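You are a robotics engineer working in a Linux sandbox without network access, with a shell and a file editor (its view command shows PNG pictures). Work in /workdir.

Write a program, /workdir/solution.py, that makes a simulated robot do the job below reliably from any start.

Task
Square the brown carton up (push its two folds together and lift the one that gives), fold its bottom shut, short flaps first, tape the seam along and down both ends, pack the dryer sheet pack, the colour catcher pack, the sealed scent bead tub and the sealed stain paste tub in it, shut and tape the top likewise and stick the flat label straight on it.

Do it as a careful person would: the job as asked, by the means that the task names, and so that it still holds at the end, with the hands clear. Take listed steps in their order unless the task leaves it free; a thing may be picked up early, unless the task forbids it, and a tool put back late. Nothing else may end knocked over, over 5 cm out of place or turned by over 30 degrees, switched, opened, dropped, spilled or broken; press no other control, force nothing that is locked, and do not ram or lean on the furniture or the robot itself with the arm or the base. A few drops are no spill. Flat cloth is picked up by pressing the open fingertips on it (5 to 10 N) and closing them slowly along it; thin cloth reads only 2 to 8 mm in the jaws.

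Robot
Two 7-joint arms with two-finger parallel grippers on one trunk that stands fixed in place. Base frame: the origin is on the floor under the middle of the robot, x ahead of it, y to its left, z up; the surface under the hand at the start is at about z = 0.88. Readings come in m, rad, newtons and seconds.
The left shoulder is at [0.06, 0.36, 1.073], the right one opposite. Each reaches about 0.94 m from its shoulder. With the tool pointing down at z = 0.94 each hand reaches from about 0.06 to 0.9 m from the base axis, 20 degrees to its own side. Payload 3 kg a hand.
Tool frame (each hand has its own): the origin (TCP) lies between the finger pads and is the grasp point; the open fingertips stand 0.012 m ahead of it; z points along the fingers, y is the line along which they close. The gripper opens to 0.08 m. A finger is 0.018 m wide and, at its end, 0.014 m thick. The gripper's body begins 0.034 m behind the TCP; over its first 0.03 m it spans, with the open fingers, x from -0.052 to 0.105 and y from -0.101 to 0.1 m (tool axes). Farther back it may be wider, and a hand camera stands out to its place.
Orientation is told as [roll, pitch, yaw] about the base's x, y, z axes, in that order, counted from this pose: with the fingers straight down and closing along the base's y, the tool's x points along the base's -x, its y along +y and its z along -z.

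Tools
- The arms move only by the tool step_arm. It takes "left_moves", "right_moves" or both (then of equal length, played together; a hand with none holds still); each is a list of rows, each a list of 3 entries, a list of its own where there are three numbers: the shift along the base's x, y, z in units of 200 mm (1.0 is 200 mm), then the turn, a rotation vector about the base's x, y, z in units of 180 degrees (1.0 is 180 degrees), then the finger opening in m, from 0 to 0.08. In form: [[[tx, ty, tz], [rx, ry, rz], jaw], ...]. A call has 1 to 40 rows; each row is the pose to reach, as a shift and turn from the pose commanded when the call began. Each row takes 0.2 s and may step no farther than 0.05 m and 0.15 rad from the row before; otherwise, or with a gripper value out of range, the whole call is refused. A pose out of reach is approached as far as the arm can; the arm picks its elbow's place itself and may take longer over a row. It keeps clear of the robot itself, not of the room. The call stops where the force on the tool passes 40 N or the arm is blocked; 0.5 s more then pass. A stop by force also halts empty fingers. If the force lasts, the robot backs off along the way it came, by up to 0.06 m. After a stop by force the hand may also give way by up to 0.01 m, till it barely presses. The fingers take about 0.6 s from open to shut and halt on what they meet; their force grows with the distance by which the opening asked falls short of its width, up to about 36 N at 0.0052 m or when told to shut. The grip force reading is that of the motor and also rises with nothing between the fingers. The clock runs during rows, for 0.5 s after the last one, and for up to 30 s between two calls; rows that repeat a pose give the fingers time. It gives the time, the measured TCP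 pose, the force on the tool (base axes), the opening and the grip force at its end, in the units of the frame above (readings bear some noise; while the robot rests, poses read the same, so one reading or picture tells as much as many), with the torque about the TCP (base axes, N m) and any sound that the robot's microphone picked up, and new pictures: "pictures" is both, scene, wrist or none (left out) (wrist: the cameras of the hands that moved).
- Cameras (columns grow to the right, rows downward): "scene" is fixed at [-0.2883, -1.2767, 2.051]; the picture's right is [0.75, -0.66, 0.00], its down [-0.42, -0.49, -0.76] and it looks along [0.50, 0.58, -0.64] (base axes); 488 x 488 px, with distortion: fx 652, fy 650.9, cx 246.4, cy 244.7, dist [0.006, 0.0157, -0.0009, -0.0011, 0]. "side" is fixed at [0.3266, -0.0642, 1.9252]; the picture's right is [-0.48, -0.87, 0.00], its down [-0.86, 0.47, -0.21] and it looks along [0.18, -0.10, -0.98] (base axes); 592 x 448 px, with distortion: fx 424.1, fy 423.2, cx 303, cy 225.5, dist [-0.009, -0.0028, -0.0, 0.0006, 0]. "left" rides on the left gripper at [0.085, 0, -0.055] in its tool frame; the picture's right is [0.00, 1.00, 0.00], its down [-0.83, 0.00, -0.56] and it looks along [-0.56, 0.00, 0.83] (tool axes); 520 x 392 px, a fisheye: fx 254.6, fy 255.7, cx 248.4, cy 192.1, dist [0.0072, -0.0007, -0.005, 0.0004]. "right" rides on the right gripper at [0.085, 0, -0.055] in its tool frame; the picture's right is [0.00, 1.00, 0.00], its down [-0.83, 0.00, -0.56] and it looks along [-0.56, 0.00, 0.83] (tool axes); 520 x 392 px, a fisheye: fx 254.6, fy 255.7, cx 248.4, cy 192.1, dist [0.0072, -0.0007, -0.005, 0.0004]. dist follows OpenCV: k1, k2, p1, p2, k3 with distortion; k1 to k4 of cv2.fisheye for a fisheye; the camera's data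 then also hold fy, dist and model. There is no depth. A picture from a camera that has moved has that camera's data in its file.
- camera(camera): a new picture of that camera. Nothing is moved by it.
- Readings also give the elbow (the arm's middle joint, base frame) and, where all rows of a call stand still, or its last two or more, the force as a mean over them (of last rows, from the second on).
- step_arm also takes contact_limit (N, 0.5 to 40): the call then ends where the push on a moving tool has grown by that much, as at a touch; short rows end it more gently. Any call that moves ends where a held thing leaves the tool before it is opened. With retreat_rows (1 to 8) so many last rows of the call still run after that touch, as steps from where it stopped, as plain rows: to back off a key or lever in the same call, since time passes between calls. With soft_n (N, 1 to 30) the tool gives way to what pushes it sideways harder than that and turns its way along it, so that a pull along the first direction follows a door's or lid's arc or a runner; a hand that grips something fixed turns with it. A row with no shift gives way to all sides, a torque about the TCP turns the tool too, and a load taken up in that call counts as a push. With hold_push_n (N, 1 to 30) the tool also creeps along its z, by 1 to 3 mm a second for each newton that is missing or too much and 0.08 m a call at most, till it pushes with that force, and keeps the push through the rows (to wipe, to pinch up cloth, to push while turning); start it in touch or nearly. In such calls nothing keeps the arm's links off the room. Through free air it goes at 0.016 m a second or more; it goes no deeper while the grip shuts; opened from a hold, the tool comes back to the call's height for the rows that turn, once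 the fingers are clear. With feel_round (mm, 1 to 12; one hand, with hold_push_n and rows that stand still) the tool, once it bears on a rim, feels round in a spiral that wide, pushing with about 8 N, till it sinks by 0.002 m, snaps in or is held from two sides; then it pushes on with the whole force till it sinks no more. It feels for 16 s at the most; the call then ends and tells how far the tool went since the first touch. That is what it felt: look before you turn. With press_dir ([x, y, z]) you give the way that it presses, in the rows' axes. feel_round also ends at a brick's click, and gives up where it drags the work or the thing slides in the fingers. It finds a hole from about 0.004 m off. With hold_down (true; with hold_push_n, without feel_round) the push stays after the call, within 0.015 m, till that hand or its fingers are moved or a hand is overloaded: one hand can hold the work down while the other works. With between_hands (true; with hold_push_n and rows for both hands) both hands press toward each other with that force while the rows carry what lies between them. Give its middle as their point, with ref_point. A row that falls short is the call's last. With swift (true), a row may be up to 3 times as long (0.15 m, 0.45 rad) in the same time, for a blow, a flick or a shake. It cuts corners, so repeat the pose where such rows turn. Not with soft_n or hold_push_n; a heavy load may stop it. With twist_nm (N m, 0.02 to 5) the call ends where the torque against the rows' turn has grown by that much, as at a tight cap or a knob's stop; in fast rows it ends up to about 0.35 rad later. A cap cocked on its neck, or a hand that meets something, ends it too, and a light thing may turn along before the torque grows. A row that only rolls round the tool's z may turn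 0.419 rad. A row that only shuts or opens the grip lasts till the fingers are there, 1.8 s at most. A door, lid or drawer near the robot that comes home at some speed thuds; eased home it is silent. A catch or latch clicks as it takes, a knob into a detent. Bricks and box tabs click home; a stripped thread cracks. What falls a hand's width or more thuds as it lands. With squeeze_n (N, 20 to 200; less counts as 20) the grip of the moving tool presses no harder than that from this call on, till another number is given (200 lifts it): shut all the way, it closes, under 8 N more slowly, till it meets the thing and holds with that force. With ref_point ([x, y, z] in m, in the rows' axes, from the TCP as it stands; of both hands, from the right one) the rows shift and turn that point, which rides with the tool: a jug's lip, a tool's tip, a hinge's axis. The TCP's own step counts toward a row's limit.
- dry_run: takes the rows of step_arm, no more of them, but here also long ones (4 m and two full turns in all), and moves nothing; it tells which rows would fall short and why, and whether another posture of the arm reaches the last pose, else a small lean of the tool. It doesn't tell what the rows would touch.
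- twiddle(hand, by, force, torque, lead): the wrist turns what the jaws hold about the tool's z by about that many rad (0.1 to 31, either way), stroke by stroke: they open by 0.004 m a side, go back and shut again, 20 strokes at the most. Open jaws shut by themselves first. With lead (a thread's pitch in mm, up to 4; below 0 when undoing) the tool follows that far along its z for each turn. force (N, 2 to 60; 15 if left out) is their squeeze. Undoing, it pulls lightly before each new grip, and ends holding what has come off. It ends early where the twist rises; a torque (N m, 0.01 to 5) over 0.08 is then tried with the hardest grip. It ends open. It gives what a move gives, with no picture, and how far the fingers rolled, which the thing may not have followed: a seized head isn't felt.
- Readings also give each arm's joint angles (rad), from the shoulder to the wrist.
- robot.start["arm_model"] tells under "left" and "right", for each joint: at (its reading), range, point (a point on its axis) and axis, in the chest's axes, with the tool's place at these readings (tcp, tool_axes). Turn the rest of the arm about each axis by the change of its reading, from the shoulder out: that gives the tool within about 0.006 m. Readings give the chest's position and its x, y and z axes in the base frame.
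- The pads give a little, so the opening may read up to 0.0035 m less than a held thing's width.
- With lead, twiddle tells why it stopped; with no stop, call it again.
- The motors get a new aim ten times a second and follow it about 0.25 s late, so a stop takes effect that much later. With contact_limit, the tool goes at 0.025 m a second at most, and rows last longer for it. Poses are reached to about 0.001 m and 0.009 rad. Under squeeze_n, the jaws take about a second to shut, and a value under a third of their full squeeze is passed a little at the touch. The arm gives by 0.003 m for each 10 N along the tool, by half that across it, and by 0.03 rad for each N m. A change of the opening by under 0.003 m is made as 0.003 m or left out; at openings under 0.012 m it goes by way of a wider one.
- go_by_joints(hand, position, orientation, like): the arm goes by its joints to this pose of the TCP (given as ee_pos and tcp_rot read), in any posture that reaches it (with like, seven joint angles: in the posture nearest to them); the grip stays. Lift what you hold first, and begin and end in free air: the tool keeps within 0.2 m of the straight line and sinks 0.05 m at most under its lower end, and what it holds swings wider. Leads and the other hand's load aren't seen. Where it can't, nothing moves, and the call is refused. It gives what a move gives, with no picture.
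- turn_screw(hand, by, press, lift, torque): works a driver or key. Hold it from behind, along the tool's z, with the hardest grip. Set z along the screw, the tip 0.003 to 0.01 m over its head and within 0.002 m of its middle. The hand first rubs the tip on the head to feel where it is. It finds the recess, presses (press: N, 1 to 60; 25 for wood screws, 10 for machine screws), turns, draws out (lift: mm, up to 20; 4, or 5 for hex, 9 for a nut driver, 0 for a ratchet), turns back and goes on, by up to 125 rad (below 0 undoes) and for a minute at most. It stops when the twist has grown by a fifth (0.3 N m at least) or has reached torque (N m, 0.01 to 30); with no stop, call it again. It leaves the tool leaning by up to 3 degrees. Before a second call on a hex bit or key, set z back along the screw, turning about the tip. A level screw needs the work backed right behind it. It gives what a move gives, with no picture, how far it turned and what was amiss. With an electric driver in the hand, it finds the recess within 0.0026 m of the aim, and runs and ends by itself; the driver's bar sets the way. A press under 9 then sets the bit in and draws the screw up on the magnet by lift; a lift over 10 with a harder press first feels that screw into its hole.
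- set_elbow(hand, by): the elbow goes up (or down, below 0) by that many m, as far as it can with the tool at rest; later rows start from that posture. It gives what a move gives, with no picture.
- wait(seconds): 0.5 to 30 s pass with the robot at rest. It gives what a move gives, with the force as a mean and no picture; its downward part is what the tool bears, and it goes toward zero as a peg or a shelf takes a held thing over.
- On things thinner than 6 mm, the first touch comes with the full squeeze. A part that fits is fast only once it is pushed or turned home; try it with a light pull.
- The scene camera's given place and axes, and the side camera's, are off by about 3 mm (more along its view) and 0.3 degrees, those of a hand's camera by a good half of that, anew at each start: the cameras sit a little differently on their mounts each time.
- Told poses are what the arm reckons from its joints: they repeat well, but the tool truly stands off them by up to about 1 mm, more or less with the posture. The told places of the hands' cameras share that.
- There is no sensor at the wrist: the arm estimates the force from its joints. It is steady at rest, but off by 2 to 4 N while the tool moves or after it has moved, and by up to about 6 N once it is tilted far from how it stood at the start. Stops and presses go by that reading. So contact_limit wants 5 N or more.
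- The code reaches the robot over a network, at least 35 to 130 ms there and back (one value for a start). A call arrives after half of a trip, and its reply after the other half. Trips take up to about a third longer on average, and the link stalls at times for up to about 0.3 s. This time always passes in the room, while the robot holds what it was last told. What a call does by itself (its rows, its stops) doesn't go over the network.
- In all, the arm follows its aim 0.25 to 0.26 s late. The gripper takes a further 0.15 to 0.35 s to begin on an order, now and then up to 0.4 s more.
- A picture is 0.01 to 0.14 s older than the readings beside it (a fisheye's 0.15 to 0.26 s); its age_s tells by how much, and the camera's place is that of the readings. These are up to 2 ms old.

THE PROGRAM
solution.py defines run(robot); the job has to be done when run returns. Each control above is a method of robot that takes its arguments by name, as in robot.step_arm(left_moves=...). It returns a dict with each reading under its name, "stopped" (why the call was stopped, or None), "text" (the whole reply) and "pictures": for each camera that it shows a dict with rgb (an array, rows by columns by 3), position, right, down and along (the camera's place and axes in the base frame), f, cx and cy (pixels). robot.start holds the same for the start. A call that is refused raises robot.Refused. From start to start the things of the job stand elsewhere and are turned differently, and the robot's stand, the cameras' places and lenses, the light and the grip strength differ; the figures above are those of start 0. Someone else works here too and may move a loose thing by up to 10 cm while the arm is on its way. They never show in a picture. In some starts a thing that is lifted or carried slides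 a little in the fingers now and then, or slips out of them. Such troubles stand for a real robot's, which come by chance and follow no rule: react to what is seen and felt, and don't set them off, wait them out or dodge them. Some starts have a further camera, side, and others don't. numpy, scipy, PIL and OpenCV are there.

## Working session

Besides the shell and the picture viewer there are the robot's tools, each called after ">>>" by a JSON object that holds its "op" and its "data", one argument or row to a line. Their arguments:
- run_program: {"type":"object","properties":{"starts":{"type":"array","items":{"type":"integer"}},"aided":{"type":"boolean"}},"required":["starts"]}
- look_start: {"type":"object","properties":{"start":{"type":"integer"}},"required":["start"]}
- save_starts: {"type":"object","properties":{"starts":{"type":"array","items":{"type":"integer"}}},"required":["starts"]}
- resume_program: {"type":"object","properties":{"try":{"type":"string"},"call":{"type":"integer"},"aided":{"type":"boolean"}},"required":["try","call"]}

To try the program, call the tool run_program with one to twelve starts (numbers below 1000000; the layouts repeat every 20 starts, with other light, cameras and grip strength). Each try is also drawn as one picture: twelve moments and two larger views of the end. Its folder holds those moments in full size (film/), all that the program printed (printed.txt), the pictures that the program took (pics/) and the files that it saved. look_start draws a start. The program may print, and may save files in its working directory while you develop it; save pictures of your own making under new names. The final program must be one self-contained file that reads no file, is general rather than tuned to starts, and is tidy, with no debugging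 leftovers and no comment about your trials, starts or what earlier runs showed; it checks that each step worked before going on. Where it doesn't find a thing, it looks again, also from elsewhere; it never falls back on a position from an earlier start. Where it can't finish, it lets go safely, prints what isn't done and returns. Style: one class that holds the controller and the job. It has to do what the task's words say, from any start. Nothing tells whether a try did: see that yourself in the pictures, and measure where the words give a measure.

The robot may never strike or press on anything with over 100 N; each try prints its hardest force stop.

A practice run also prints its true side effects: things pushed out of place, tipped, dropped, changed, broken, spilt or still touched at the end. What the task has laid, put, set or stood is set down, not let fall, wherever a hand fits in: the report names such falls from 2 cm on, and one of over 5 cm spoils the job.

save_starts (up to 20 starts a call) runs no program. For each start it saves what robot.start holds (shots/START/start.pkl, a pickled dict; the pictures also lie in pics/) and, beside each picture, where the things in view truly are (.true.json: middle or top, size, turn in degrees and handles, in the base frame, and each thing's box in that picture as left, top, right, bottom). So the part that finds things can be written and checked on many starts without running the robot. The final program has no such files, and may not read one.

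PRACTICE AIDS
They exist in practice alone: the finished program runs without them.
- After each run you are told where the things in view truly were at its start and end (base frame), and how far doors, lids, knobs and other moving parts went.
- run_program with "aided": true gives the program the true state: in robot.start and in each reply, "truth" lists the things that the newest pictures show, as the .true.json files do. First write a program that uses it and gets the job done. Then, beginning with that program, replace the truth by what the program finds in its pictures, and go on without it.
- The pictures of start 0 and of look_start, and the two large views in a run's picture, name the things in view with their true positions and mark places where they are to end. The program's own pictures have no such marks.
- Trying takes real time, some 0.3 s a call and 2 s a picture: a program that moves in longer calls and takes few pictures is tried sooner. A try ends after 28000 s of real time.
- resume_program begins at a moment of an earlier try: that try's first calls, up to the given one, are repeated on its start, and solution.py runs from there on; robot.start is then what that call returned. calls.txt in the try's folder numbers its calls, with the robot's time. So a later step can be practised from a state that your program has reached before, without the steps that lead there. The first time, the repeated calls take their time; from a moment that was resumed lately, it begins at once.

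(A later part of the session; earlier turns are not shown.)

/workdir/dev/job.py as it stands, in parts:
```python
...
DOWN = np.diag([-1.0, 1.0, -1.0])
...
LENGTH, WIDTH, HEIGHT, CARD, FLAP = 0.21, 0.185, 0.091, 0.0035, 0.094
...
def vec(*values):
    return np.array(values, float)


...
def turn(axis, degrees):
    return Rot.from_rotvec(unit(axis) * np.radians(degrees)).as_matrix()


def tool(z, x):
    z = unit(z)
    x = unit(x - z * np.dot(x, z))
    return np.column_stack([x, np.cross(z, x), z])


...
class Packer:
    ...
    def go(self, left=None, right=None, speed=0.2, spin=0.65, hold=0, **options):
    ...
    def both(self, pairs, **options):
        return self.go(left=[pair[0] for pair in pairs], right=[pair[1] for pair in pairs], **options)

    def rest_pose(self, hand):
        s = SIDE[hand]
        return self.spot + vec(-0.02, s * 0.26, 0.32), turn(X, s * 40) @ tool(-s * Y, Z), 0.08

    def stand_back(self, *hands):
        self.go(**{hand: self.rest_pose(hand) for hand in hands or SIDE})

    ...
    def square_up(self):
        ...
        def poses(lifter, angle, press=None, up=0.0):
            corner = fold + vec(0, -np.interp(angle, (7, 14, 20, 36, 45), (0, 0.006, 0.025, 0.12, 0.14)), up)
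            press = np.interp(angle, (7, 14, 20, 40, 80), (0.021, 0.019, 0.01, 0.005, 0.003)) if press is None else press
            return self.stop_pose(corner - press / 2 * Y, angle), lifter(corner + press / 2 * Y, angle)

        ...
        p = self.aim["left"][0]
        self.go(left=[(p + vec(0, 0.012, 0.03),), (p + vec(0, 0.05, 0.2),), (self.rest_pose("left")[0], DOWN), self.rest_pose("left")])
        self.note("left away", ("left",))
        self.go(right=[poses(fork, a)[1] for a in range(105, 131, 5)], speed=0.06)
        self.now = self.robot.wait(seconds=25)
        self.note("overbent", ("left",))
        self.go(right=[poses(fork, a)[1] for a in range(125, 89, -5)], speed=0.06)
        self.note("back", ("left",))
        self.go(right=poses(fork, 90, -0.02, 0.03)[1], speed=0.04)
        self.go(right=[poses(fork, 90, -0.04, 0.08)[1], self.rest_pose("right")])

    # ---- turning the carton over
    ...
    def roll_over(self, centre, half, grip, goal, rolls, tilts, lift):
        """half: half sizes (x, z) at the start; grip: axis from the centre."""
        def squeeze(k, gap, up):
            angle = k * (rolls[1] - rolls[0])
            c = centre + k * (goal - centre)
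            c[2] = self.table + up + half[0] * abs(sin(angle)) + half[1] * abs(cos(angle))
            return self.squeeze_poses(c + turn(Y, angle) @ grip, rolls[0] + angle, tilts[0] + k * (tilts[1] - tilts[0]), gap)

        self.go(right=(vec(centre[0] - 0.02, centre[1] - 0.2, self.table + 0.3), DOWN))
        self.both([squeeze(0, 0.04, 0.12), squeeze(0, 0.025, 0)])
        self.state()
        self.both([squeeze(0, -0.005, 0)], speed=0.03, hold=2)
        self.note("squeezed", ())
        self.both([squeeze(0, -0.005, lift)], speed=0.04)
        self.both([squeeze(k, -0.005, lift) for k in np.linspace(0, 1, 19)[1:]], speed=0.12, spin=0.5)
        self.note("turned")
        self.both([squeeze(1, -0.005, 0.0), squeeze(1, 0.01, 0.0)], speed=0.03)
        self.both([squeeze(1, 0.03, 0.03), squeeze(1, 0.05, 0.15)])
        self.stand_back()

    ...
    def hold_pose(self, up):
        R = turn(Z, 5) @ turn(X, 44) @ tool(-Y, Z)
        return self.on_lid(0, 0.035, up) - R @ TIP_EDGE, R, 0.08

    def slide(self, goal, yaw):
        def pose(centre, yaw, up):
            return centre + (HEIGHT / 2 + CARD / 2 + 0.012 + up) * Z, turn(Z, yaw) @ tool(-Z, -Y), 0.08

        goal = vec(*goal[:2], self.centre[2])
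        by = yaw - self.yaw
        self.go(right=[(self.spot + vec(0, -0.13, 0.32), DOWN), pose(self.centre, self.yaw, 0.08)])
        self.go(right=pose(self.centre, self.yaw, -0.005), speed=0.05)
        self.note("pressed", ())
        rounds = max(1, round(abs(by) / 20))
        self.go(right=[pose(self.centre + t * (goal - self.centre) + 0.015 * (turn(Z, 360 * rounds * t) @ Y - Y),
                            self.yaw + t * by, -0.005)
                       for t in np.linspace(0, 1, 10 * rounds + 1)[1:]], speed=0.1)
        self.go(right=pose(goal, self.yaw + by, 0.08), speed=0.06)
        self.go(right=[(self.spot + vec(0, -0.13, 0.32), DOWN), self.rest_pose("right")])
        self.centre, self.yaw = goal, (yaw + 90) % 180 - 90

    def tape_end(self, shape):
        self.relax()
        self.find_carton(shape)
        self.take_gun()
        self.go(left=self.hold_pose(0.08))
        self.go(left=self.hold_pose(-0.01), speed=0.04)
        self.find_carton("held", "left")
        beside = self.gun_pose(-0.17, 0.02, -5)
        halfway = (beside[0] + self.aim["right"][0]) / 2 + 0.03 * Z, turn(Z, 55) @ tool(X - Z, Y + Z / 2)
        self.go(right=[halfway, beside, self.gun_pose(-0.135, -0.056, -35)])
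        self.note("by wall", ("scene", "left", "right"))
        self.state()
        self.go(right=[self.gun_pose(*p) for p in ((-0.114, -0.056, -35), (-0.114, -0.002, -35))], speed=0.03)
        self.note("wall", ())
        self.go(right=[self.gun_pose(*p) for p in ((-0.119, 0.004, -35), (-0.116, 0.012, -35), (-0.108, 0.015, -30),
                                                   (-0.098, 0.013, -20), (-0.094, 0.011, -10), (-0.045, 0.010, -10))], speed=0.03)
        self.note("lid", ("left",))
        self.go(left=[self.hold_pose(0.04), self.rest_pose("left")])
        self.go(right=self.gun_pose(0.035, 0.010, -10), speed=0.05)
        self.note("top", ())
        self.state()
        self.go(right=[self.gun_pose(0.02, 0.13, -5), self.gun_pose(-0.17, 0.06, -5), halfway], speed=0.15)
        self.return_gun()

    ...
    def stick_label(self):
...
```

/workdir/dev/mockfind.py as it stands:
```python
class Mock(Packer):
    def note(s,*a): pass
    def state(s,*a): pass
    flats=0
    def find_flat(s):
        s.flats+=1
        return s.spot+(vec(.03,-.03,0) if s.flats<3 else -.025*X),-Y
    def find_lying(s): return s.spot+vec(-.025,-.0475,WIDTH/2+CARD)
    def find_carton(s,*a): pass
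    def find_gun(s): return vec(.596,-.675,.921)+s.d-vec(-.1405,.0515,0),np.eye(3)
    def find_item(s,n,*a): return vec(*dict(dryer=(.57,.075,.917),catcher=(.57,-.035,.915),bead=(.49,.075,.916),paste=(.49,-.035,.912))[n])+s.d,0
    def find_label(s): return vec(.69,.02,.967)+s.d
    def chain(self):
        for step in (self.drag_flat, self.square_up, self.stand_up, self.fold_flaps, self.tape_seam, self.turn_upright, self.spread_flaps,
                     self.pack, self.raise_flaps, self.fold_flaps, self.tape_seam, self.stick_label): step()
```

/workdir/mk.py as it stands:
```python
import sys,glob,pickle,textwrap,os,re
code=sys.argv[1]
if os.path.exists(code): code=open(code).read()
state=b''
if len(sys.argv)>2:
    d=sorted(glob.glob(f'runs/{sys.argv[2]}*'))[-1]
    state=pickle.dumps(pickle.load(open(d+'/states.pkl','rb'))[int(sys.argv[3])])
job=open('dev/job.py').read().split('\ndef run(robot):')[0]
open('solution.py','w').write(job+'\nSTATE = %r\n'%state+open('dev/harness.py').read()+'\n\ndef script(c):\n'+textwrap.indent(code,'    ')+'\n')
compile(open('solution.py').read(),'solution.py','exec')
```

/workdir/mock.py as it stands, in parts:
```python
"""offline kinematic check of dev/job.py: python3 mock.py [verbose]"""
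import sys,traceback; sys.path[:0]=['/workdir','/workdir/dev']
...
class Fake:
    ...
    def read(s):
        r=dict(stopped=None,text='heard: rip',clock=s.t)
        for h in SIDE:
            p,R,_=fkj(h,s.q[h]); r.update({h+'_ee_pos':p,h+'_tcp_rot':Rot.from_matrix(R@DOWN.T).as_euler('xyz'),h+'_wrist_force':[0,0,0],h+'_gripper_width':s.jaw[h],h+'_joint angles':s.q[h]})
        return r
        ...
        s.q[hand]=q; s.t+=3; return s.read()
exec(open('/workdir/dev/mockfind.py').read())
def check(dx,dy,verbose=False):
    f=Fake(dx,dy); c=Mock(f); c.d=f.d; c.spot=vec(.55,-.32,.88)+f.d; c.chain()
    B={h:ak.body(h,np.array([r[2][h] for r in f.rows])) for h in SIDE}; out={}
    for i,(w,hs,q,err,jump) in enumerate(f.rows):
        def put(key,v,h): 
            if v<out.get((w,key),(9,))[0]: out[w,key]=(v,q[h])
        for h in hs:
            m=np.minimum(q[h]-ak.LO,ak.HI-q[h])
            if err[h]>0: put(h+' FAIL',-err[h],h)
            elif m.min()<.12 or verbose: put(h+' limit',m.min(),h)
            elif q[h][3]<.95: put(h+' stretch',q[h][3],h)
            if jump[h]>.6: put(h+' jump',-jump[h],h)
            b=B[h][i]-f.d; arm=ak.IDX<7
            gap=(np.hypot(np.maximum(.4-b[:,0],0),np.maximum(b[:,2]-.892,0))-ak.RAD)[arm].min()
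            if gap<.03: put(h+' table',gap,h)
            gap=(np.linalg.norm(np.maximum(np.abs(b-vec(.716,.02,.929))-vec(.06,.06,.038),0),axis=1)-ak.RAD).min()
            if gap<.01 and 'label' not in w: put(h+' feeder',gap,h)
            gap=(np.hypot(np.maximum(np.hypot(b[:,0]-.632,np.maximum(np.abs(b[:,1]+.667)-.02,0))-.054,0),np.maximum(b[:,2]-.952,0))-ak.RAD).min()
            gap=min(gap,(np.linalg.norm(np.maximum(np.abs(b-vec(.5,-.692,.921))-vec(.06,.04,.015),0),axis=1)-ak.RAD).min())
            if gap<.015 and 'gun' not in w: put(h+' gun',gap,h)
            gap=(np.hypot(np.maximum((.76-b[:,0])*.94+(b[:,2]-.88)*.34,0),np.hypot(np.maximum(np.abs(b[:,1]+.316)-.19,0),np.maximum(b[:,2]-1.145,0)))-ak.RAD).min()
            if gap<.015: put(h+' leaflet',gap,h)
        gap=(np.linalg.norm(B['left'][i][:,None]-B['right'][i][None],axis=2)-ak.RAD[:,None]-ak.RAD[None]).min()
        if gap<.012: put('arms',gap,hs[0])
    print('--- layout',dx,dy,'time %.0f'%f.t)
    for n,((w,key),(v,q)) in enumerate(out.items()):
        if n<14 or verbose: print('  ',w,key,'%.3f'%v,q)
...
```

>>> {"op": "run_program", "data": {
  "starts": [9],
  "aided": true
}}

```text
start 9: the program ran to its end; ended at 102 s after 47 calls; force stops 1, the hardest at 78 N; side effects: welcome tape is still touched; picture: runs/061_start9/film.png
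truly, at the start (base frame, m): brown carton middle [0.608, -0.086, 0.882], turned -85.0 degrees; dryer sheet pack middle [0.637, 0.229, 0.917], turned -90.0 degrees; brown carton inside top [0.568, -0.089, 0.976], turned -85.0 degrees; colour catcher pack middle [0.636, 0.119, 0.915], turned -90.0 degrees; sealed scent bead tub middle [0.557, 0.229, 0.916], turned -90.0 degrees; sealed stain paste tub middle [0.556, 0.119, 0.912], turned -90.0 degrees; flat label middle [0.757, 0.173, 0.967], turned -90.0 degrees; supplies work board middle [0.682, 0.174, 0.886], turned -90.0 degrees; brown carton back bottom flap middle [0.531, -0.278, 0.892], turned to 0.0 degrees (shut 90.0, open 0.0); brown carton right bottom flap middle [0.536, -0.29, 0.885], turned to -0.0 degrees (shut 90.0, open 0.0); brown carton back wall middle [0.623, -0.27, 0.892], turned to 178.0 degrees (shut 90.0, open 0.0); brown carton left bottom flap middle [0.518, -0.081, 0.889], turned to 0.0 degrees (shut 90.0, open 0.0); brown carton front bottom flap middle [0.516, -0.094, 0.882], turned to 0.0 degrees (shut 90.0, open 0.0); label feeder middle [0.783, 0.173, 0.929], turned -90.0 degrees; brown carton right wall middle [0.625, -0.283, 0.885], turned to 2.0 degrees (shut 90.0, open 0.0); brown carton left wall middle [0.607, -0.073, 0.889], turned to 2.0 degrees (shut 90.0, open 0.0)
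truly, at the end (base frame, m): brown carton middle [0.597, -0.23, 0.882], turned -90.0 degrees; dryer sheet pack middle [0.637, 0.229, 0.917], turned -90.0 degrees; brown carton inside top [0.558, -0.23, 0.976], turned -90.0 degrees; colour catcher pack middle [0.636, 0.119, 0.915], turned -90.0 degrees; sealed scent bead tub middle [0.557, 0.229, 0.916], turned -90.0 degrees; sealed stain paste tub middle [0.556, 0.119, 0.912], turned -90.0 degrees; flat label middle [0.757, 0.173, 0.967], turned -90.0 degrees; brown carton right wall middle [0.598, -0.336, 0.976], turned to 89.9 degrees (shut 90.0, open 0.0); brown carton left wall middle [0.597, -0.123, 0.976], turned to 89.9 degrees (shut 90.0, open 0.0); brown carton left top flap middle [0.686, -0.123, 0.976], turned to 0.0 degrees (shut 90.0, open 0.0); brown carton right bottom flap middle [0.509, -0.337, 0.976], turned to 0.0 degrees (shut 90.0, open 0.0); brown carton right top flap middle [0.686, -0.336, 0.976], turned to -0.0 degrees (shut 90.0, open 0.0); brown carton left bottom flap middle [0.508, -0.123, 0.976], turned to 0.0 degrees (shut 90.0, open 0.0); brown carton back wall middle [0.597, -0.23, 1.07], turned to 90.1 degrees (shut 90.0, open 0.0); red tape gun middle [0.666, -0.487, 0.921], turned 2.0 degrees; brown carton back bottom flap middle [0.505, -0.23, 1.07], turned to 0.0 degrees (shut 90.0, open 0.0)
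truly, parts that move: brown carton back bottom flap turns from 90 (shut) to 0 (open) degrees: 0 at the start, 0 to 0 on the way, 0 at the end; brown carton right bottom flap turns from 90 (shut) to 0 (open) degrees: -0 at the start, -0 to -0 on the way, 0 at the end; brown carton back wall turns from 90 (shut) to 0 (open) degrees: 178 at the start, 46.8 to 178 on the way, 90.1 at the end; brown carton left bottom flap turns from 90 (shut) to 0 (open) degrees: 0 at the start, 0 to 0 on the way, 0 at the end; brown carton front bottom flap turns from 90 (shut) to 0 (open) degrees: 0 at the start, 0 to 0.1 on the way, 0.1 at the end; brown carton right wall turns from 90 (shut) to 0 (open) degrees: 2 at the start, 2 to 133.2 on the way, 89.9 at the end; brown carton left wall turns from 90 (shut) to 0 (open) degrees: 2 at the start, 2 to 133.2 on the way, 89.9 at the end; brown carton left top flap turns from 90 (shut) to 0 (open) degrees: 0 at the start, 0 to 0 on the way, 0 at the end
== drag_flat 0
[3] flat None None None a=2.0  F [1. 0. 0.] [0. 0. 1.] err [ 0 -1  0] [ 0 -1  0] gun [278.  69. -66.] 0.0801
[6] flat [0.608, -0.086, 0.882] -85.0 0 a=2.0  F [ 0.  0. -0.] [-1.  0.  0.] err [0 0 0] [0 1 0]
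   [8] stopped in row 1 (right hand): the force on the tool changed by as much as was asked; the commanded pose now lies on the row's line, as far along as the tool got
== square_up 11
[13] flat [0.595, -0.075, 0.882] -90.0 0 a=2.0  F [2. 0. 0.] [-1.  0. -1.] err [0 0 0] [ 0  0 -1]
[14]  t=20.2
     l p=[0.5951 0.0461 0.9146] F=[0.1, 1.0, -0.6] T=[-0.19, 0.05, 0.03] w=0.0500 q=[ 0.21  0.47  0.38  1.86 -0.36  0.95 -0.79]
     r p=[ 0.5954 -0.3811  0.9142] F=[-0.6, -0.6, -1.4] T=[0.11, -0.08, -0.09] w=0.0500 q=[ 0.03  0.2  -0.06  2.26 -0.03  0.68  1.56]
[16] cracked None None None a=14.2  F [-0. 21.  4.] [ -1. -20.   1.] err [ 3 11 -1] [ 0 -8  0] gun [114.  71.  12.] 0.05
[18] eased [0.596, -0.194, 0.882] -90.0 0 a=35.5  F [1. 9. 3.] [-0. -8.  2.] err [ 2  4 -1] [ 0 -2  1] gun [ 43.  71. -66.] 0.05
[21] let down None None None a=6.5  F [1. 2. 0.] [-0.  1. -1.] err [-1  0 -1] [0 1 0] gun [103.  70.  37.] 0.05
[25] forked None None None a=14.6  F [ 1. 12.  1.] [ -0. -10.   1.] err [ 1  6 -1] [ 1 -5  1]
[28] arc [0.597, -0.204, 0.882] -90.0 0 a=40.6  F [ 1.  5. -1.] [-1. -4.  0.] err [ 1  2 -1] [ 1 -1  0] gun [ 84. -84. -51.] 0.0504
[31] arc [0.597, -0.215, 0.886] -90.0 2 a=72.7  F [ 0.  2. -2.] [-0. -2.  2.] err [ 0  0 -1] [ 1 -1  2]
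[34] arc [0.597, -0.221, 0.882] -90.0 0 a=101.4  F [-0.  2.  1.] [-2. -2. 10.] err [0 0 0] [1 1 4]
[36] left away [0.597, -0.221, 0.882] -90.0 0 a=101.7  F [2. 0. 0.] [-1.  0. 10.] err [0 1 0] [1 1 4]
[39] overbent [0.597, -0.224, 0.882] -90.0 0 a=133.2  F [ 1.  0. -0.] [-1. -1.  1.] err [0 1 0] [ 0  0 -1]
[41] back [0.597, -0.23, 0.882] -90.0 0 a=96.0  F [1. 0. 0.] [-2.  2.  4.] err [0 1 0] [1 0 3]
== stand_up 43
[45] lying [0.597, -0.23, 0.882] -90.0 0 a=89.9  F [ 1. -1.  0.] [-1.  0.  1.] err [0 0 0] [ 0  0 -1] gun [277.  70. -66.] 0.0801
   [47] stopped in row 17 (right hand): the force on the tool passed its limit at 78 N (the readings are from after the stop); the commanded pose is now the measured one
[47] ABORT t=101.6
     l p=[ 0.6087 -0.0753  1.0219] F=[2.8, -1.7, -1.7] T=[-0.03, -0.06, 0.03] w=0.0000 q=[-0.1   0.45  0.8   1.94  1.36  0.4   1.12]
     r p=[ 0.5973 -0.378   1.0267] F=[0.5, -1.8, 2.3] T=[-0.45, 0.19, 0.14] w=0.0700 q=[-0.28  0.44 -0.17  1.96  1.28  1.9  -0.89]
```

```bash
cd /workdir && python3 - <<'E'
import json,glob,numpy as np
np.set_printoptions(precision=3,suppress=True,linewidth=190)
for n in range(20):
    T={}
    for f in glob.glob(f'shots/{n}/**/*.true.json',recursive=True):
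        j=json.load(open(f)); j=j if isinstance(j,list) else j.get('things',j)
        for t in j: T[t['name']]=t
    ref=[ (np.array(T[k]['centre'])-np.array(o))[:2] for k,o in (('supplies work board',(.065,.34,0)),('dryer sheet pack',(.02,.395,0)),('sealed stain paste tub',(-.06,.285,0))) if k in T]
    s=ref[0]
    print(n,s,*[(k[:9],np.array(T[k]['centre'][:2])-s,T[k]['yaw']) for k in T if k in('red tape gun','brown carton') or 'board' in k and 'supp' not in k])
E
```

```text
0 [ 0.55 -0.32] ('brown car', array([0.036, 0.053]), -86.0)
1 [ 0.45 -0.27] ('brown car', array([0.024, 0.051]), -95.0)
2 [ 0.5  -0.32] ('brown car', array([0.035, 0.085]), -90.0) ('red tape ', array([ 0.049, -0.33 ]), 0.0)
3 [ 0.563 -0.169] ('brown car', array([0.018, 0.039]), -94.0)
4 [ 0.45 -0.27] ('brown car', array([-0.013,  0.065]), -78.0)
5 [ 0.55 -0.27] ('brown car', array([0.032, 0.051]), -97.0)
6 [ 0.5  -0.17] ('brown car', array([0.021, 0.077]), -81.0)
7 [ 0.45 -0.17] ('brown car', array([0.013, 0.103]), -89.0)
8 [ 0.6  -0.17] ('brown car', array([0.054, 0.079]), -88.0)
9 [ 0.617 -0.166] ('brown car', array([-0.009,  0.08 ]), -85.0)
10 [ 0.5  -0.27] ('brown car', array([0.025, 0.044]), -97.0)
11 [ 0.5  -0.32] ('brown car', array([0.053, 0.087]), -89.0)
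12 [ 0.543 -0.167] ('brown car', array([0.045, 0.045]), -88.0)
13 [ 0.491 -0.217] ('brown car', array([0.013, 0.081]), -95.0)
14 [ 0.55 -0.12] ('brown car', array([0.032, 0.098]), -87.0)
15 [ 0.55 -0.22] ('brown car', array([0.035, 0.085]), -90.0)
16 [ 0.55 -0.32] ('brown car', array([0.024, 0.095]), -84.0)
17 [ 0.55 -0.17] ('brown car', array([-0.007,  0.105]), -87.0)
18 [ 0.45 -0.17] ('brown car', array([0.035, 0.085]), -90.0)
19 [ 0.45 -0.17] ('brown car', array([0.035, 0.085]), -90.0)
```

View /workdir/runs/061_start9/film.png

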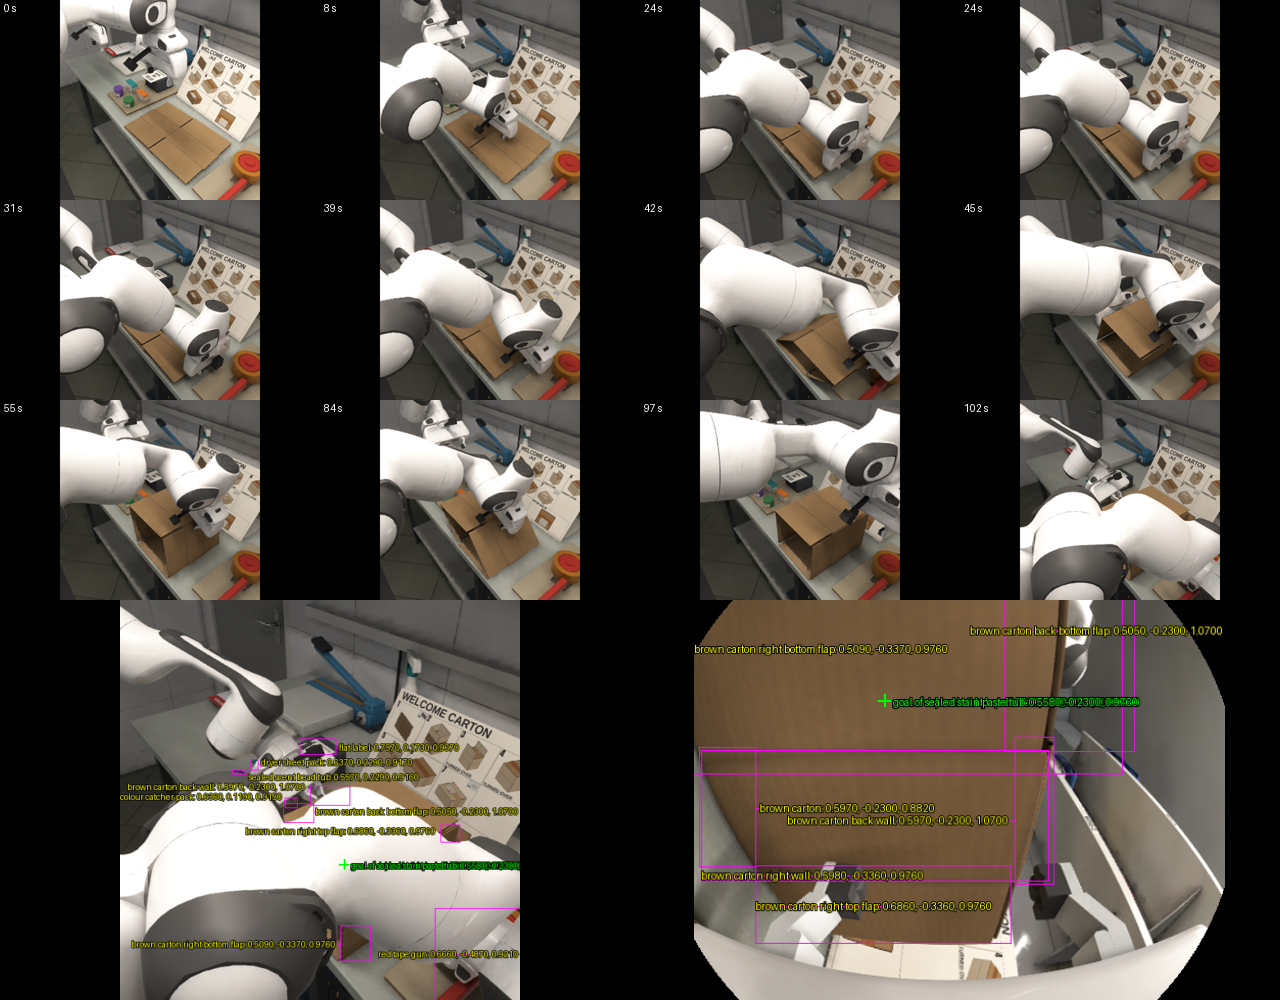

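```bash
cd /workdir && python3 - <<'E'
s=open('dev/job.py').read()
s=s.replace('''        self.go(right=poses(fork, 90, -0.02, 0.03)[1], speed=0.04)
        self.go(right=[poses(fork, 90, -0.04, 0.08)[1], self.rest_pose("right")])
''','''        p = poses(fork, 90)[1][0]
        self.go(right=[(p + vec(0, 0, 0.007),), (p + vec(0, 0.075, 0.007),), (p + vec(0, 0.07, 0.012),)], speed=0.04)
        self.go(right=[(p + vec(0, 0.06, 0.06),), self.rest_pose("right")])
''')
s=s.replace('''        self.both([squeeze(0, 0.04, 0.12), squeeze(0, 0.025, 0)])
''','''        self.both([squeeze(0, 0.04, 0.12), squeeze(0, 0.025, 0.06)])
        self.both([squeeze(0, 0.02, 0)], speed=0.08)
''')
open('dev/job.py','w').write(s)
s=open('mock.py').read()
s=s.replace("b[:,1]+.667","b[:,1]+.652").replace("-.692,.921","-.677,.921")
open('mock.py','w').write(s)
s=open('dev/mockfind.py').read()
s=s.replace("vec(-.025,-.0475,","vec(-.025,.02,")
open('dev/mockfind.py','w').write(s)
E
python3 mock.py; python3 mk.py "c.run()"
```

```text
--- layout 0 0 time 840
   fold_flaps:291 arms 0.011 [-1.29 -0.87  1.73  1.79  2.08  1.27  1.42]
   roll_over:238 right gun 0.011 [ 0.02  0.57 -0.67  1.96  1.34  2.15 -1.02]
--- layout -0.1 0.05 time 838
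   fold_flaps:291 arms 0.011 [-0.93 -0.9   1.47  2.14  2.12  1.35  1.38]
   roll_over:238 right gun 0.008 [ 1.35 -0.67 -1.87  2.4   0.76  1.4  -0.79]
   roll_over:240 right gun 0.007 [ 1.49 -0.43 -2.04  2.42  0.73  1.38  0.64]
--- layout -0.1 0.15 time 841
   fold_flaps:291 arms 0.011 [-0.95 -0.72  1.52  2.4   2.07  1.37  1.05]
   roll_over:238 right gun 0.008 [ 1.39 -0.76 -1.71  2.55  0.87  1.12 -0.81]
   roll_over:240 right gun 0.007 [ 1.49 -0.39 -1.82  2.57  0.94  1.22  0.61]
--- layout 0.067 0.154 time 843
   fold_flaps:291 arms 0.011 [-1.42 -0.58  1.73  1.98  1.82  1.36  1.2 ]
   roll_over:238 right gun 0.014 [ 0.11  0.48 -0.4   2.02  1.51  1.84 -0.92]
   pack_item:432 right stretch 0.808 [ 0.54  0.78  0.31  0.81 -0.22  1.58 -0.8 ]
   pack_item:440 left feeder 0.010 [-0.37  0.36  0.63  2.04 -0.28  0.83 -1.16]
   pack_item:441 left feeder 0.010 [-0.37  0.36  0.63  2.04 -0.28  0.83 -1.16]
--- layout 0 0.2 time 840
   fold_flaps:291 arms 0.011 [-1.11 -0.58  1.41  2.21  1.8   1.42  1.15]
   roll_over:238 right gun 0.011 [ 0.58  0.41 -0.81  2.25  1.61  1.9  -0.99]
```

>>> {"op": "run_program", "data": {
  "starts": [9],
  "aided": true
}}

```text
start 9: the program ran to its end; ended at 710 s after 327 calls; force stops 1, the hardest at 40 N; side effects: none; picture: runs/062_start9/film.png
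truly, at the start (base frame, m): brown carton middle [0.608, -0.086, 0.882], turned -85.0 degrees; dryer sheet pack middle [0.637, 0.229, 0.917], turned -90.0 degrees; brown carton inside top [0.568, -0.089, 0.976], turned -85.0 degrees; colour catcher pack middle [0.636, 0.119, 0.915], turned -90.0 degrees; sealed scent bead tub middle [0.557, 0.229, 0.916], turned -90.0 degrees; sealed stain paste tub middle [0.556, 0.119, 0.912], turned -90.0 degrees; flat label middle [0.757, 0.173, 0.967], turned -90.0 degrees; supplies work board middle [0.682, 0.174, 0.886], turned -90.0 degrees; brown carton back bottom flap middle [0.531, -0.278, 0.892], turned to 0.0 degrees (shut 90.0, open 0.0); brown carton right bottom flap middle [0.536, -0.29, 0.885], turned to -0.0 degrees (shut 90.0, open 0.0); brown carton back wall middle [0.623, -0.27, 0.892], turned to 178.0 degrees (shut 90.0, open 0.0); brown carton left bottom flap middle [0.518, -0.081, 0.889], turned to 0.0 degrees (shut 90.0, open 0.0); brown carton front bottom flap middle [0.516, -0.094, 0.882], turned to 0.0 degrees (shut 90.0, open 0.0); label feeder middle [0.783, 0.173, 0.929], turned -90.0 degrees; brown carton right wall middle [0.625, -0.283, 0.885], turned to 2.0 degrees (shut 90.0, open 0.0); brown carton left wall middle [0.607, -0.073, 0.889], turned to 2.0 degrees (shut 90.0, open 0.0)
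truly, at the end (base frame, m): brown carton middle [0.549, -0.216, 0.927], turned 132.0 degrees; dryer sheet pack middle [0.622, -0.102, 0.912], turned 42.0 degrees; brown carton inside top [0.619, -0.153, 0.888], turned 132.0 degrees; colour catcher pack middle [0.67, -0.153, 0.91], turned -138.0 degrees; sealed scent bead tub middle [0.561, -0.148, 0.911], turned -168.0 degrees; sealed stain paste tub middle [0.616, -0.211, 0.907], turned 72.0 degrees; flat label middle [0.757, 0.173, 0.967], turned -90.0 degrees; brown carton front top flap middle [0.584, -0.184, 0.973], turned to 90.3 degrees (shut 90.0, open 0.0); brown carton back top flap middle [0.654, -0.121, 0.973], turned to 90.2 degrees (shut 90.0, open 0.0); brown carton left top flap middle [0.659, -0.197, 0.969], turned to 90.0 degrees (shut 90.0, open 0.0); brown carton right top flap middle [0.579, -0.108, 0.969], turned to 90.0 degrees (shut 90.0, open 0.0); brown carton back wall middle [0.689, -0.089, 0.927], turned to 90.2 degrees (shut 90.0, open 0.0); brown carton front bottom flap middle [0.584, -0.184, 0.882], turned to 90.0 degrees (shut 90.0, open 0.0); brown carton back bottom flap middle [0.654, -0.121, 0.882], turned to 90.0 degrees (shut 90.0, open 0.0); brown carton left bottom flap middle [0.659, -0.197, 0.885], turned to 89.7 degrees (shut 90.0, open 0.0); brown carton left wall middle [0.691, -0.232, 0.927], turned to 89.8 degrees (shut 90.0, open 0.0)
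truly, parts that move: brown carton back bottom flap turns from 90 (shut) to 0 (open) degrees: 0 at the start, 0 to 90.3 on the way, 90 at the end; brown carton right bottom flap turns from 90 (shut) to 0 (open) degrees: -0 at the start, -0 to 90 on the way, 89.7 at the end; brown carton back wall turns from 90 (shut) to 0 (open) degrees: 178 at the start, 46.5 to 178 on the way, 90.2 at the end; brown carton left bottom flap turns from 90 (shut) to 0 (open) degrees: 0 at the start, 0 to 90.1 on the way, 89.7 at the end; brown carton front bottom flap turns from 90 (shut) to 0 (open) degrees: 0 at the start, 0 to 90.3 on the way, 90 at the end; brown carton right wall turns from 90 (shut) to 0 (open) degrees: 2 at the start, 2 to 133.5 on the way, 89.8 at the end; brown carton left wall turns from 90 (shut) to 0 (open) degrees: 2 at the start, 2 to 133.5 on the way, 89.8 at the end; brown carton left top flap turns from 90 (shut) to 0 (open) degrees: 0 at the start, -121.9 to 90.5 on the way, 90 at the end
0 ft=90 lt=90 rB=90 rt=90 F [ 1.  0. 15.] [-1. -1.  6.] err [1 0 5] [1 1 2]
== tape_seam 285
[287] ajar [0.49, -0.163, 0.927] 88.0 90 a=89.8 bt=49 ft=46 lt=87 rt=88 F [ 2. -2. -2.] [-1.  1. -0.] err [0 0 0] [0 0 0] gun [279.  71. -63.] 0.0801
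[289] pressed None None None a=0.0  F [ 1.  0. -1.] [-1. -0. 12.] err [-1  0  0] [1 0 6]
[297] ajar [0.549, -0.216, 0.927] 132.0 90 a=89.8 bt=51 ft=50 lt=88 rt=88 F [ 1.  0. -0.] [ 0. -0. -1.] err [1 0 0] [ 0 -1  1] gun [279.  71. -64.] 0.0801
    gun [0.666, -0.492, 0.921] 3.0 0
    gun [0.666, -0.492, 0.921] 3.0 0
[309] held [0.549, -0.216, 0.927] 132.0 90 a=89.8 bB=90 bt=90 fB=90 ft=90 lt=90 rt=90 F [ 1. -1. 22.] [ 0.  0. -5.] err [ 2  1 10] [-1 -1  1] gun [46. 17. -1.] 0.022
[313] by wall [0.549, -0.216, 0.927] 132.0 90 a=89.8 bB=90 bt=90 fB=90 ft=90 lt=90 rt=90 F [ 1.  0. 20.] [-1. -0. -2.] err [ 2  2 10] [-1 -1  1] gun [47. 17. -1.] 0.022
[313]  t=667.9
     l p=[ 0.5975 -0.1229  0.9889] F=[1.0, 0.1, 20.4] T=[0.01, -0.1, -0.02] w=0.0794 q=[-1.64 -0.75  2.08  1.78  1.68  1.06  1.34]
     r p=[ 0.7986 -0.354   1.0526] F=[-1.3, -0.3, -2.0] T=[-0.31, 0.1, 0.19] w=0.0220 q=[-0.11  0.48 -0.08  1.76  1.77  1.07  1.53]
   [314] heard: rip, snap, rip
[314] wall None None None a=0.0  F [ 0.  0. 21.] [ 3. -5. -3.] err [ 2  1 10] [ 1 -3  1]
   [315] heard: rip, rip, rip
[316] lid [0.549, -0.216, 0.927] 132.0 90 a=89.8 bB=90 bt=90 fB=90 ft=90 lt=90 rt=90 F [ 3. -1. 21.] [ 0. -2.  7.] err [ 2  2 10] [-1 -1  4] gun [47. 17. -1.] 0.022
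   [318] heard: rip, rip
[318] top None None None a=0.0  F [ 1. -1. -1.] [ 0. -2.  8.] err [0 0 0] [-1 -2  3]
[318]  t=683.1
     l p=[0.5972 0.0942 1.1999] F=[0.6, -0.7, -0.9] T=[0.0, -0.13, 0.03] w=0.0794 q=[-1.29 -0.23  1.42  1.91  1.13  1.34  1.37]
     r p=[ 0.6389 -0.1776  1.1645] F=[0.1, -1.6, 8.2] T=[0.05, 0.67, 0.26] w=0.0220 q=[ 0.13 -0.14  0.11  2.26  2.03  0.59  1.12]
   [319] heard: snap
[325] shut [0.549, -0.216, 0.927] 132.0 90 a=89.8 bt=90 ft=90 lt=90 rt=90 F [ 1. -1.  1.] [-1. -0.  1.] err [1 0 0] [ 0 -1  1] gun [281.  71. -62.] 0.0801
   [327] stopped in row 9 (right hand): the force on the tool passed its limit at 40 N (the readings are from after the stop); the commanded pose is now the measured one
[327] ABORT t=710.2
     l p=[0.5976 0.0944 1.2   ] F=[1.5, -0.4, -0.5] T=[0.06, -0.08, 0.06] w=0.0794 q=[-1.29 -0.22  1.42  1.91  1.13  1.34  1.37]
     r p=[ 0.6189 -0.1538  0.9869] F=[-0.7, 0.5, -0.7] T=[-0.07, 0.15, -0.08] w=0.0801 q=[ 0.17  0.23  0.19  1.99 -0.06  0.92 -1.91]
```

```bash
cd /workdir && grep -v "^     [lr] p=" runs/062_start9/printed.txt | sed -n '14,400p' | sed 's/ gun \[.*//; s/None None None a=0.0//' | cut -c1-200 | head -150
```

```text
[34] arc [0.596, -0.22, 0.882] -90.0 0 a=101.7  F [ 1.  2. -1.] [-3. -2.  9.] err [0 0 0] [0 1 4]
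[36] left away [0.596, -0.22, 0.882] -90.0 0 a=102.0  F [ 3. -1.  0.] [-0.  1.  9.] err [0 1 0] [0 2 3]
[39] overbent [0.596, -0.222, 0.882] -90.0 0 a=133.4  F [ 1. -0. -0.] [-1. -1.  1.] err [0 1 0] [ 0  1 -1]
[41] back [0.597, -0.23, 0.882] -90.0 0 a=96.5  F [1. 0. 1.] [-1.  2.  7.] err [-1  1  0] [0 0 2]
== stand_up 43
[45] lying [0.597, -0.222, 0.882] -90.0 0 a=90.6  F [2. 1. 1.] [-0. -0.  0.] err [0 1 0] [0 1 0]
[48]  t=103.6
[49] squeezed   F [2. 9. 3.] [ -0. -10.   4.] err [2 5 1] [ 0 -4 -1]
[52] turned None None None a=89.4  F [1. 8. 0.] [ -0. -10.   4.] err [1 5 0] [ 0 -4 -1]
== fold_flaps 55
[60] open [0.488, -0.165, 1.019] -90.0 90 a=89.5  F [ 1. -1.  1.] [-0.  0.  1.] err [-1  0  0] [ 0  0 -1]
[61]  t=125.6
[63] short [0.488, -0.165, 1.019] -90.0 90 a=89.3 lB=89 rB=88 F [2. 2. 8.] [-0. -2. 10.] err [1 1 2] [ 1 -1  3]
[66] pinch [0.489, -0.165, 1.019] -90.0 90 a=89.2 fB=32 lB=89 rB=88 F [ 1.  2. 10.] [-2. -4. 11.] err [0 0 3] [ 1 -1  4]
[70] far [0.484, -0.166, 1.019] -93.0 90 a=90.5 bB=89 bt=2 fB=32 lB=90 rB=90 F [ 0. -2. 10.] [-0.  2.  6.] err [-1 -2  2] [0 1 3]
[74] near [0.488, -0.165, 1.019] -93.0 90 a=90.3 bB=90 bt=3 fB=90 lB=90 rB=90 F [ 2. -1. 15.] [0. 0. 4.] err [1 0 5] [0 0 2]
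== tape_seam 76
[78] ajar [0.491, -0.163, 1.019] -94.0 90 a=90.0 bB=49 fB=46 lB=88 rB=87 F [ 1. -1.  0.] [0. 1. 0.] err [ 0  0 -1] [0 0 0]
[80] pressed   F [ 3. -1. -0.] [ 0. -0. 12.] err [0 0 0] [1 0 6]
[88] ajar [0.546, -0.215, 1.019] -50.0 90 a=89.9 bB=51 fB=51 lB=88 rB=88 F [ 2. -1.  1.] [-0. -1.  2.] err [-1 -1  0] [0 1 0]
   
   
[100] held [0.547, -0.214, 1.019] -50.0 90 a=89.9 bB=90 fB=90 lB=90 rB=90 F [ 2. -2. 21.] [-1.  0. -5.] err [ 1  1 10] [-1  0  0]
[104] by wall [0.547, -0.214, 1.019] -50.0 90 a=89.9 bB=90 fB=90 lB=90 rB=90 F [ 1.  0. 21.] [-1. -1. -2.] err [ 1  1 10] [-1 -1  0]
[104]  t=212.5
   [105] heard: rip
[105] wall   F [ 0. -0. 22.] [ 4. -6. -3.] err [ 2  1 10] [ 0 -4  0]
   [106] heard: rip, rip
[107] lid [0.547, -0.214, 1.019] -50.0 90 a=89.9 bB=90 fB=90 lB=90 rB=90 F [ 0. -0. 21.] [-1. -2.  9.] err [ 1  1 10] [-1 -1  3]
   [109] heard: rip, rip
[109] top   F [ 2. -0.  0.] [ 0. -2.  8.] err [-1 -1 -1] [-1 -1  2]
[109]  t=227.4
   [110] heard: snap
[116] shut [0.547, -0.214, 1.019] -50.0 90 a=89.9 bB=90 fB=90 lB=90 rB=90 F [ 2. -1.  0.] [-0.  1.  1.] err [-1 -1 -1] [0 0 0]
[118] pressed   F [ 1.  0. -0.] [-1. -0.  8.] err [-1 -1 -1] [0 0 5]
[128] shut [0.683, -0.084, 1.019] 136.0 90 a=89.9 bB=90 fB=90 lB=90 rB=90 F [2. 1. 0.] [-1. -1.  1.] err [0 0 1] [1 0 0]
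   
   
[140] held [0.683, -0.084, 1.019] 136.0 90 a=89.9 bB=90 fB=90 lB=90 rB=90 F [-0.  0. 18.] [-2. -0. -5.] err [ 2  2 10] [0 0 1]
[144] by wall [0.683, -0.084, 1.019] 136.0 90 a=89.9 bB=90 fB=90 ft=2 lB=90 rB=90 F [ 1.  0. 20.] [-0. -2. -1.] err [ 2  1 10] [0 0 0]
[144]  t=311.7
   [145] heard: rip
[145] wall   F [ 0.  1. 19.] [ 3. -5. -2.] err [ 2  1 10] [ 1 -3  0]
   [146] heard: rip, rip
[147] lid [0.682, -0.085, 1.019] 136.0 90 a=89.9 bB=90 fB=90 ft=1 lB=90 rB=90 F [ 1.  0. 20.] [-0. -2.  5.] err [ 2  1 10] [-1  0  1]
   [149] heard: rip, rip
[149] top   F [ 1. -1. -0.] [ 0. -2.  6.] err [0 0 0] [ 0 -1  2]
[149]  t=326.6
   [150] heard: snap
== turn_upright 154
[156] shut [0.681, -0.086, 1.019] 136.0 90 a=89.9 bB=90 fB=90 lB=90 rB=90 F [ 1.  1. -1.] [-0. -0.  0.] err [0 0 0] [0 0 1]
[158] pressed   F [ 2. -0.  2.] [-2. -0. 10.] err [0 0 0] [1 0 5]
[166] shut [0.713, -0.163, 1.019] 92.0 90 a=89.9 bB=90 fB=90 lB=90 rB=90 F [ 2. -0. -0.] [-1. -0.  1.] err [0 0 0] [0 0 2]
[169]  t=382.4
[170] squeezed   F [3. 8. 0.] [-1. -9.  2.] err [2 5 0] [ 0 -4  0]
[173] turned [0.493, -0.163, 0.943] 89.0 83 a=89.9 bB=90 fB=90 lB=90 rB=90 F [ 2.  7. -0.] [ 0. -8.  3.] err [1 4 0] [ 1 -4  0]
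== spread_flaps 176
[181] open [0.487, -0.164, 0.927] 89.0 90 a=89.8 bt=1 F [ 1. -0. -0.] [-0.  0. -0.] err [0 0 0] [0 0 0]
[189] spread [0.487, -0.164, 0.927] 89.0 90 a=89.8 bt=1 lt=-74 rt=-74 F [ 2. -1.  0.] [-0. -0.  0.] err [-1 -1 -1] [0 0 0]
== pack 189
    paste [0.556, 0.119, 0.912] -90.0 0
    paste [0.556, 0.119, 0.912] -90.0 0
    paste [0.556, 0.119, 0.912] -90.0 0
[198] right gripped 0.0518   F [ 0.  1. -0.] [ 0. -0.  0.] err [-1  0  0] [0 0 0]
[200] carried [0.487, -0.164, 0.927] 89.0 90 a=89.8 bt=1 fB=90 lB=90 lt=-74 rt=-74 F [0. 0. 1.] [-1.  0. -1.] err [ 0  0 -1] [0 0 0]
[202] set   F [ 1.  0. -0.] [-0. -1. -2.] err [0 0 0] [0 0 0]
[205] packed [0.487, -0.164, 0.927] 89.0 90 a=89.8 bB=90 bt=1 fB=90 rB=90 rt=-74 F [1. 1. 1.] [-0.  0. -1.] err [-1  0  0] [0 0 0]
    bead [0.557, 0.229, 0.916] -90.0 0
    bead [0.557, 0.229, 0.916] -90.0 0
    bead [0.557, 0.229, 0.916] -90.0 0
[214] left gripped 0.0479   F [ 0. -0.  0.] [-1.  0. -0.] err [0 0 0] [1 1 0]
[216] carried [0.487, -0.164, 0.927] 89.0 90 a=89.8 bB=90 bt=1 fB=90 rB=90 rt=-74 F [ 1.  2. -1.] [-2.  0. -1.] err [ 0  1 -1] [1 1 0]
[218] set   F [2. 0. 0.] [-2.  0. -1.] err [0 0 0] [1 1 0]
[221] packed [0.487, -0.164, 0.927] 89.0 90 a=89.8 bB=90 bt=1 fB=90 rB=90 rt=-74 F [ 1.  1. -1.] [-1.  0. -1.] err [-1  0  0] [1 1 0]
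    catcher [0.636, 0.119, 0.915] -90.0 0
    catcher [0.636, 0.119, 0.915] -90.0 0
    catcher [0.636, 0.119, 0.915] -90.0 0
[230] right gripped 0.0308   F [ 0.  1. -1.] [-1. -1. -1.] err [ 0 -1  0] [-1  0  0]
[232] carried [0.487, -0.164, 0.927] 89.0 90 a=89.8 bB=90 bt=1 lB=90 lt=-74 rt=-74 F [0. 1. 0.] [-1.  0. -1.] err [ 0 -1  0] [0 1 0]
[234] set   F [0. 2. 0.] [-1.  0. -2.] err [ 0 -1  0] [1 1 0]
[237] packed [0.487, -0.164, 0.927] 89.0 90 a=89.8 bB=90 bt=1 fB=90 rB=90 rt=-74 F [ 1.  0. -0.] [-1. -0. -1.] err [ 1 -1  0] [0 0 0]
    dryer [0.637, 0.229, 0.917] -90.0 0
    dryer [0.637, 0.229, 0.917] -90.0 0
    dryer [0.637, 0.229, 0.917] -90.0 0
[246] left gripped 0.0350   F [1. 1. 1.] [-2.  0. -0.] err [0 1 0] [-1  0  0]
[248] carried [0.487, -0.164, 0.927] 89.0 90 a=89.8 bB=90 bt=1 lt=-74 rB=90 rt=-74 F [-0.  0.  0.] [-1. -1. -0.] err [ 0  0 -1] [-1  0  0]
[250] set   F [ 1. -0. -1.] [-1.  0. -1.] err [0 1 0] [-1  0  0]
[253] packed [0.487, -0.164, 0.927] 89.0 90 a=89.8 bB=90 bt=1 fB=90 rB=90 rt=-74 F [ 0. -0. -0.] [-1.  0. -2.] err [0 1 0] [0 0 0]
== raise_flaps 253
[258] spread [0.487, -0.164, 0.927] 89.0 90 a=89.8 bt=1 lt=-74 rt=-74 F [ 1. -1. -2.] [-1. -0.  1.] err [ 0 -1  0] [0 0 1]
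== fold_flaps 264
[269] open [0.487, -0.163, 0.927] 89.0 90 a=89.8 bt=1 rt=2 F [ 2. -1. -1.] [-0.  0.  2.] err [-1  0  0] [0 0 0]
[270]  t=580.0
[272] short [0.488, -0.162, 0.927] 88.0 90 a=89.8 bt=1 fB=90 lB=90 lt=90 rB=90 rt=90 F [3. 1. 7.] [-2. -5. 10.] err [0 1 2] [ 1 -1  2]
[275] pinch [0.49, -0.163, 0.927] 89.0 90 a=89.8 bt=1 fB=90 ft=30 lB=90 lt=89 rB=90 rt=89 F [-1.  4. 10.] [-3. -3. 12.] err [-2  0  3] [-1 -1  4]
[279] far [0.49, -0.164, 0.927] 89.0 90 a=89.8 bB=90 bt=90 ft=29 lB=90 lt=90 rt=90 F [-1.  1.  9.] [ 2. -0.  6.] err [-1 -1  3] [1 1 3]
[283] near [0.49, -0.163, 0.927] 88.0 90 a=89.8 bB=90 bt=90 ft=90 lt=90 rB=90 rt=90 F [ 1.  0. 15.] [-1. -1.  6.] err [1 0 5] [1 1 2]
== tape_seam 285
[287] ajar [0.49, -0.163, 0.927] 88.0 90 a=89.8 bt=49 ft=46 lt=87 rt=88 F [ 2. -2. -2.] [-1.  1. -0.] err [0 0 0] [0 0 0]
[289] pressed   F [ 1.  0. -1.] [-1. -0. 12.] err [-1  0  0] [1 0 6]
[297] ajar [0.549, -0.216, 0.927] 132.0 90 a=89.8 bt=51 ft=50 lt=88 rt=88 F [ 1.  0. -0.] [ 0. -0. -1.] err [1 0 0] [ 0 -1  1]
   
   
[309] held [0.549, -0.216, 0.927] 132.0 90 a=89.8 bB=90 bt=90 fB=90 ft=90 lt=90 rt=90 F [ 1. -1. 22.] [ 0.  0. -5.] err [ 2  1 10] [-1 -1  1]
[313] by wall [0.549, -0.216, 0.927] 132.0 90 a=89.8 bB=90 bt=90 fB=90 ft=90 lt=90 rt=90 F [ 1.  0. 20.] [-1. -0. -2.] err [ 2  2 10] [-1 -1  1]
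[313]  t=667.9
   [314] heard: rip, snap, rip
[314] wall   F [ 0.  0. 21.] [ 3. -5. -3.] err [ 2  1 10] [ 1 -3  1]
   [315] heard: rip, rip, rip
[316] lid [0.549, -0.216, 0.927] 132.0 90 a=89.8 bB=90 bt=90 fB=90 ft=90 lt=90 rt=90 F [ 3. -1. 21.] [ 0. -2.  7.] err [ 2  2 10] [-1 -1  4]
   [318] heard: rip, rip
[318] top   F [ 1. -1. -1.] [ 0. -2.  8.] err [0 0 0] [-1 -2  3]
[318]  t=683.1
   [319] heard: snap
[325] shut [0.549, -0.216, 0.927] 132.0 90 a=89.8 bt=90 ft=90 lt=90 rt=90 F [ 1. -1.  1.] [-1. -0.  1.] err [1 0 0] [ 0 -1  1]
   [327] stopped in row 9 (right hand): the force on the tool passed its limit at 40 N (the readings are from after the stop); the commanded pose is now the measured one
[327] ABORT t=710.2
```

```bash
cd /workdir && python3 - <<'E'
s=open('dev/job.py').read()
s=s.replace('''        p = poses(fork, 90)[1][0]
        self.go(right=[(p + vec(0, 0, 0.007),), (p + vec(0, 0.075, 0.007),), (p + vec(0, 0.07, 0.012),)], speed=0.04)
        self.go(right=[(p + vec(0, 0.06, 0.06),), self.rest_pose("right")])
''','''        self.go(right=poses(fork, 90, -0.02, 0.025)[1], speed=0.04)
        wall = fold + vec(0, -0.14 - LENGTH - CARD, 0.09)
        self.go(right=[(wall + vec(0, -0.06, 0.14), DOWN), (wall + vec(0, -0.055, 0.07), turn(X, -25) @ tool(Y, Z), 0.06)])
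        self.go(right=[(wall - 0.045 * Y,), (wall + 0.055 * Y,), (wall + 0.02 * Y,)], speed=0.06)
        self.stand_back()
''')
s=s.replace('''        self.go(right=pose(self.centre, self.yaw, -0.005), speed=0.05)
''','''        self.go(right=pose(self.centre, self.yaw, 0.006), speed=0.05)
        self.go(right=pose(self.centre, self.yaw, -0.005), speed=0.012)
''')
s=s.replace('''        self.go(left=self.hold_pose(-0.01), speed=0.04)
''','''        self.go(left=self.hold_pose(0.006), speed=0.05)
        self.go(left=self.hold_pose(-0.01), speed=0.015)
''')
open('dev/job.py','w').write(s)
E
cat > /tmp/s.py <<'E'
c.slide(c.spot+0.015*Y, -138)
c.tape_end("shut")
c.stick_label()
E
python3 mk.py /tmp/s.py 062 325
```

```text
(no output)
```

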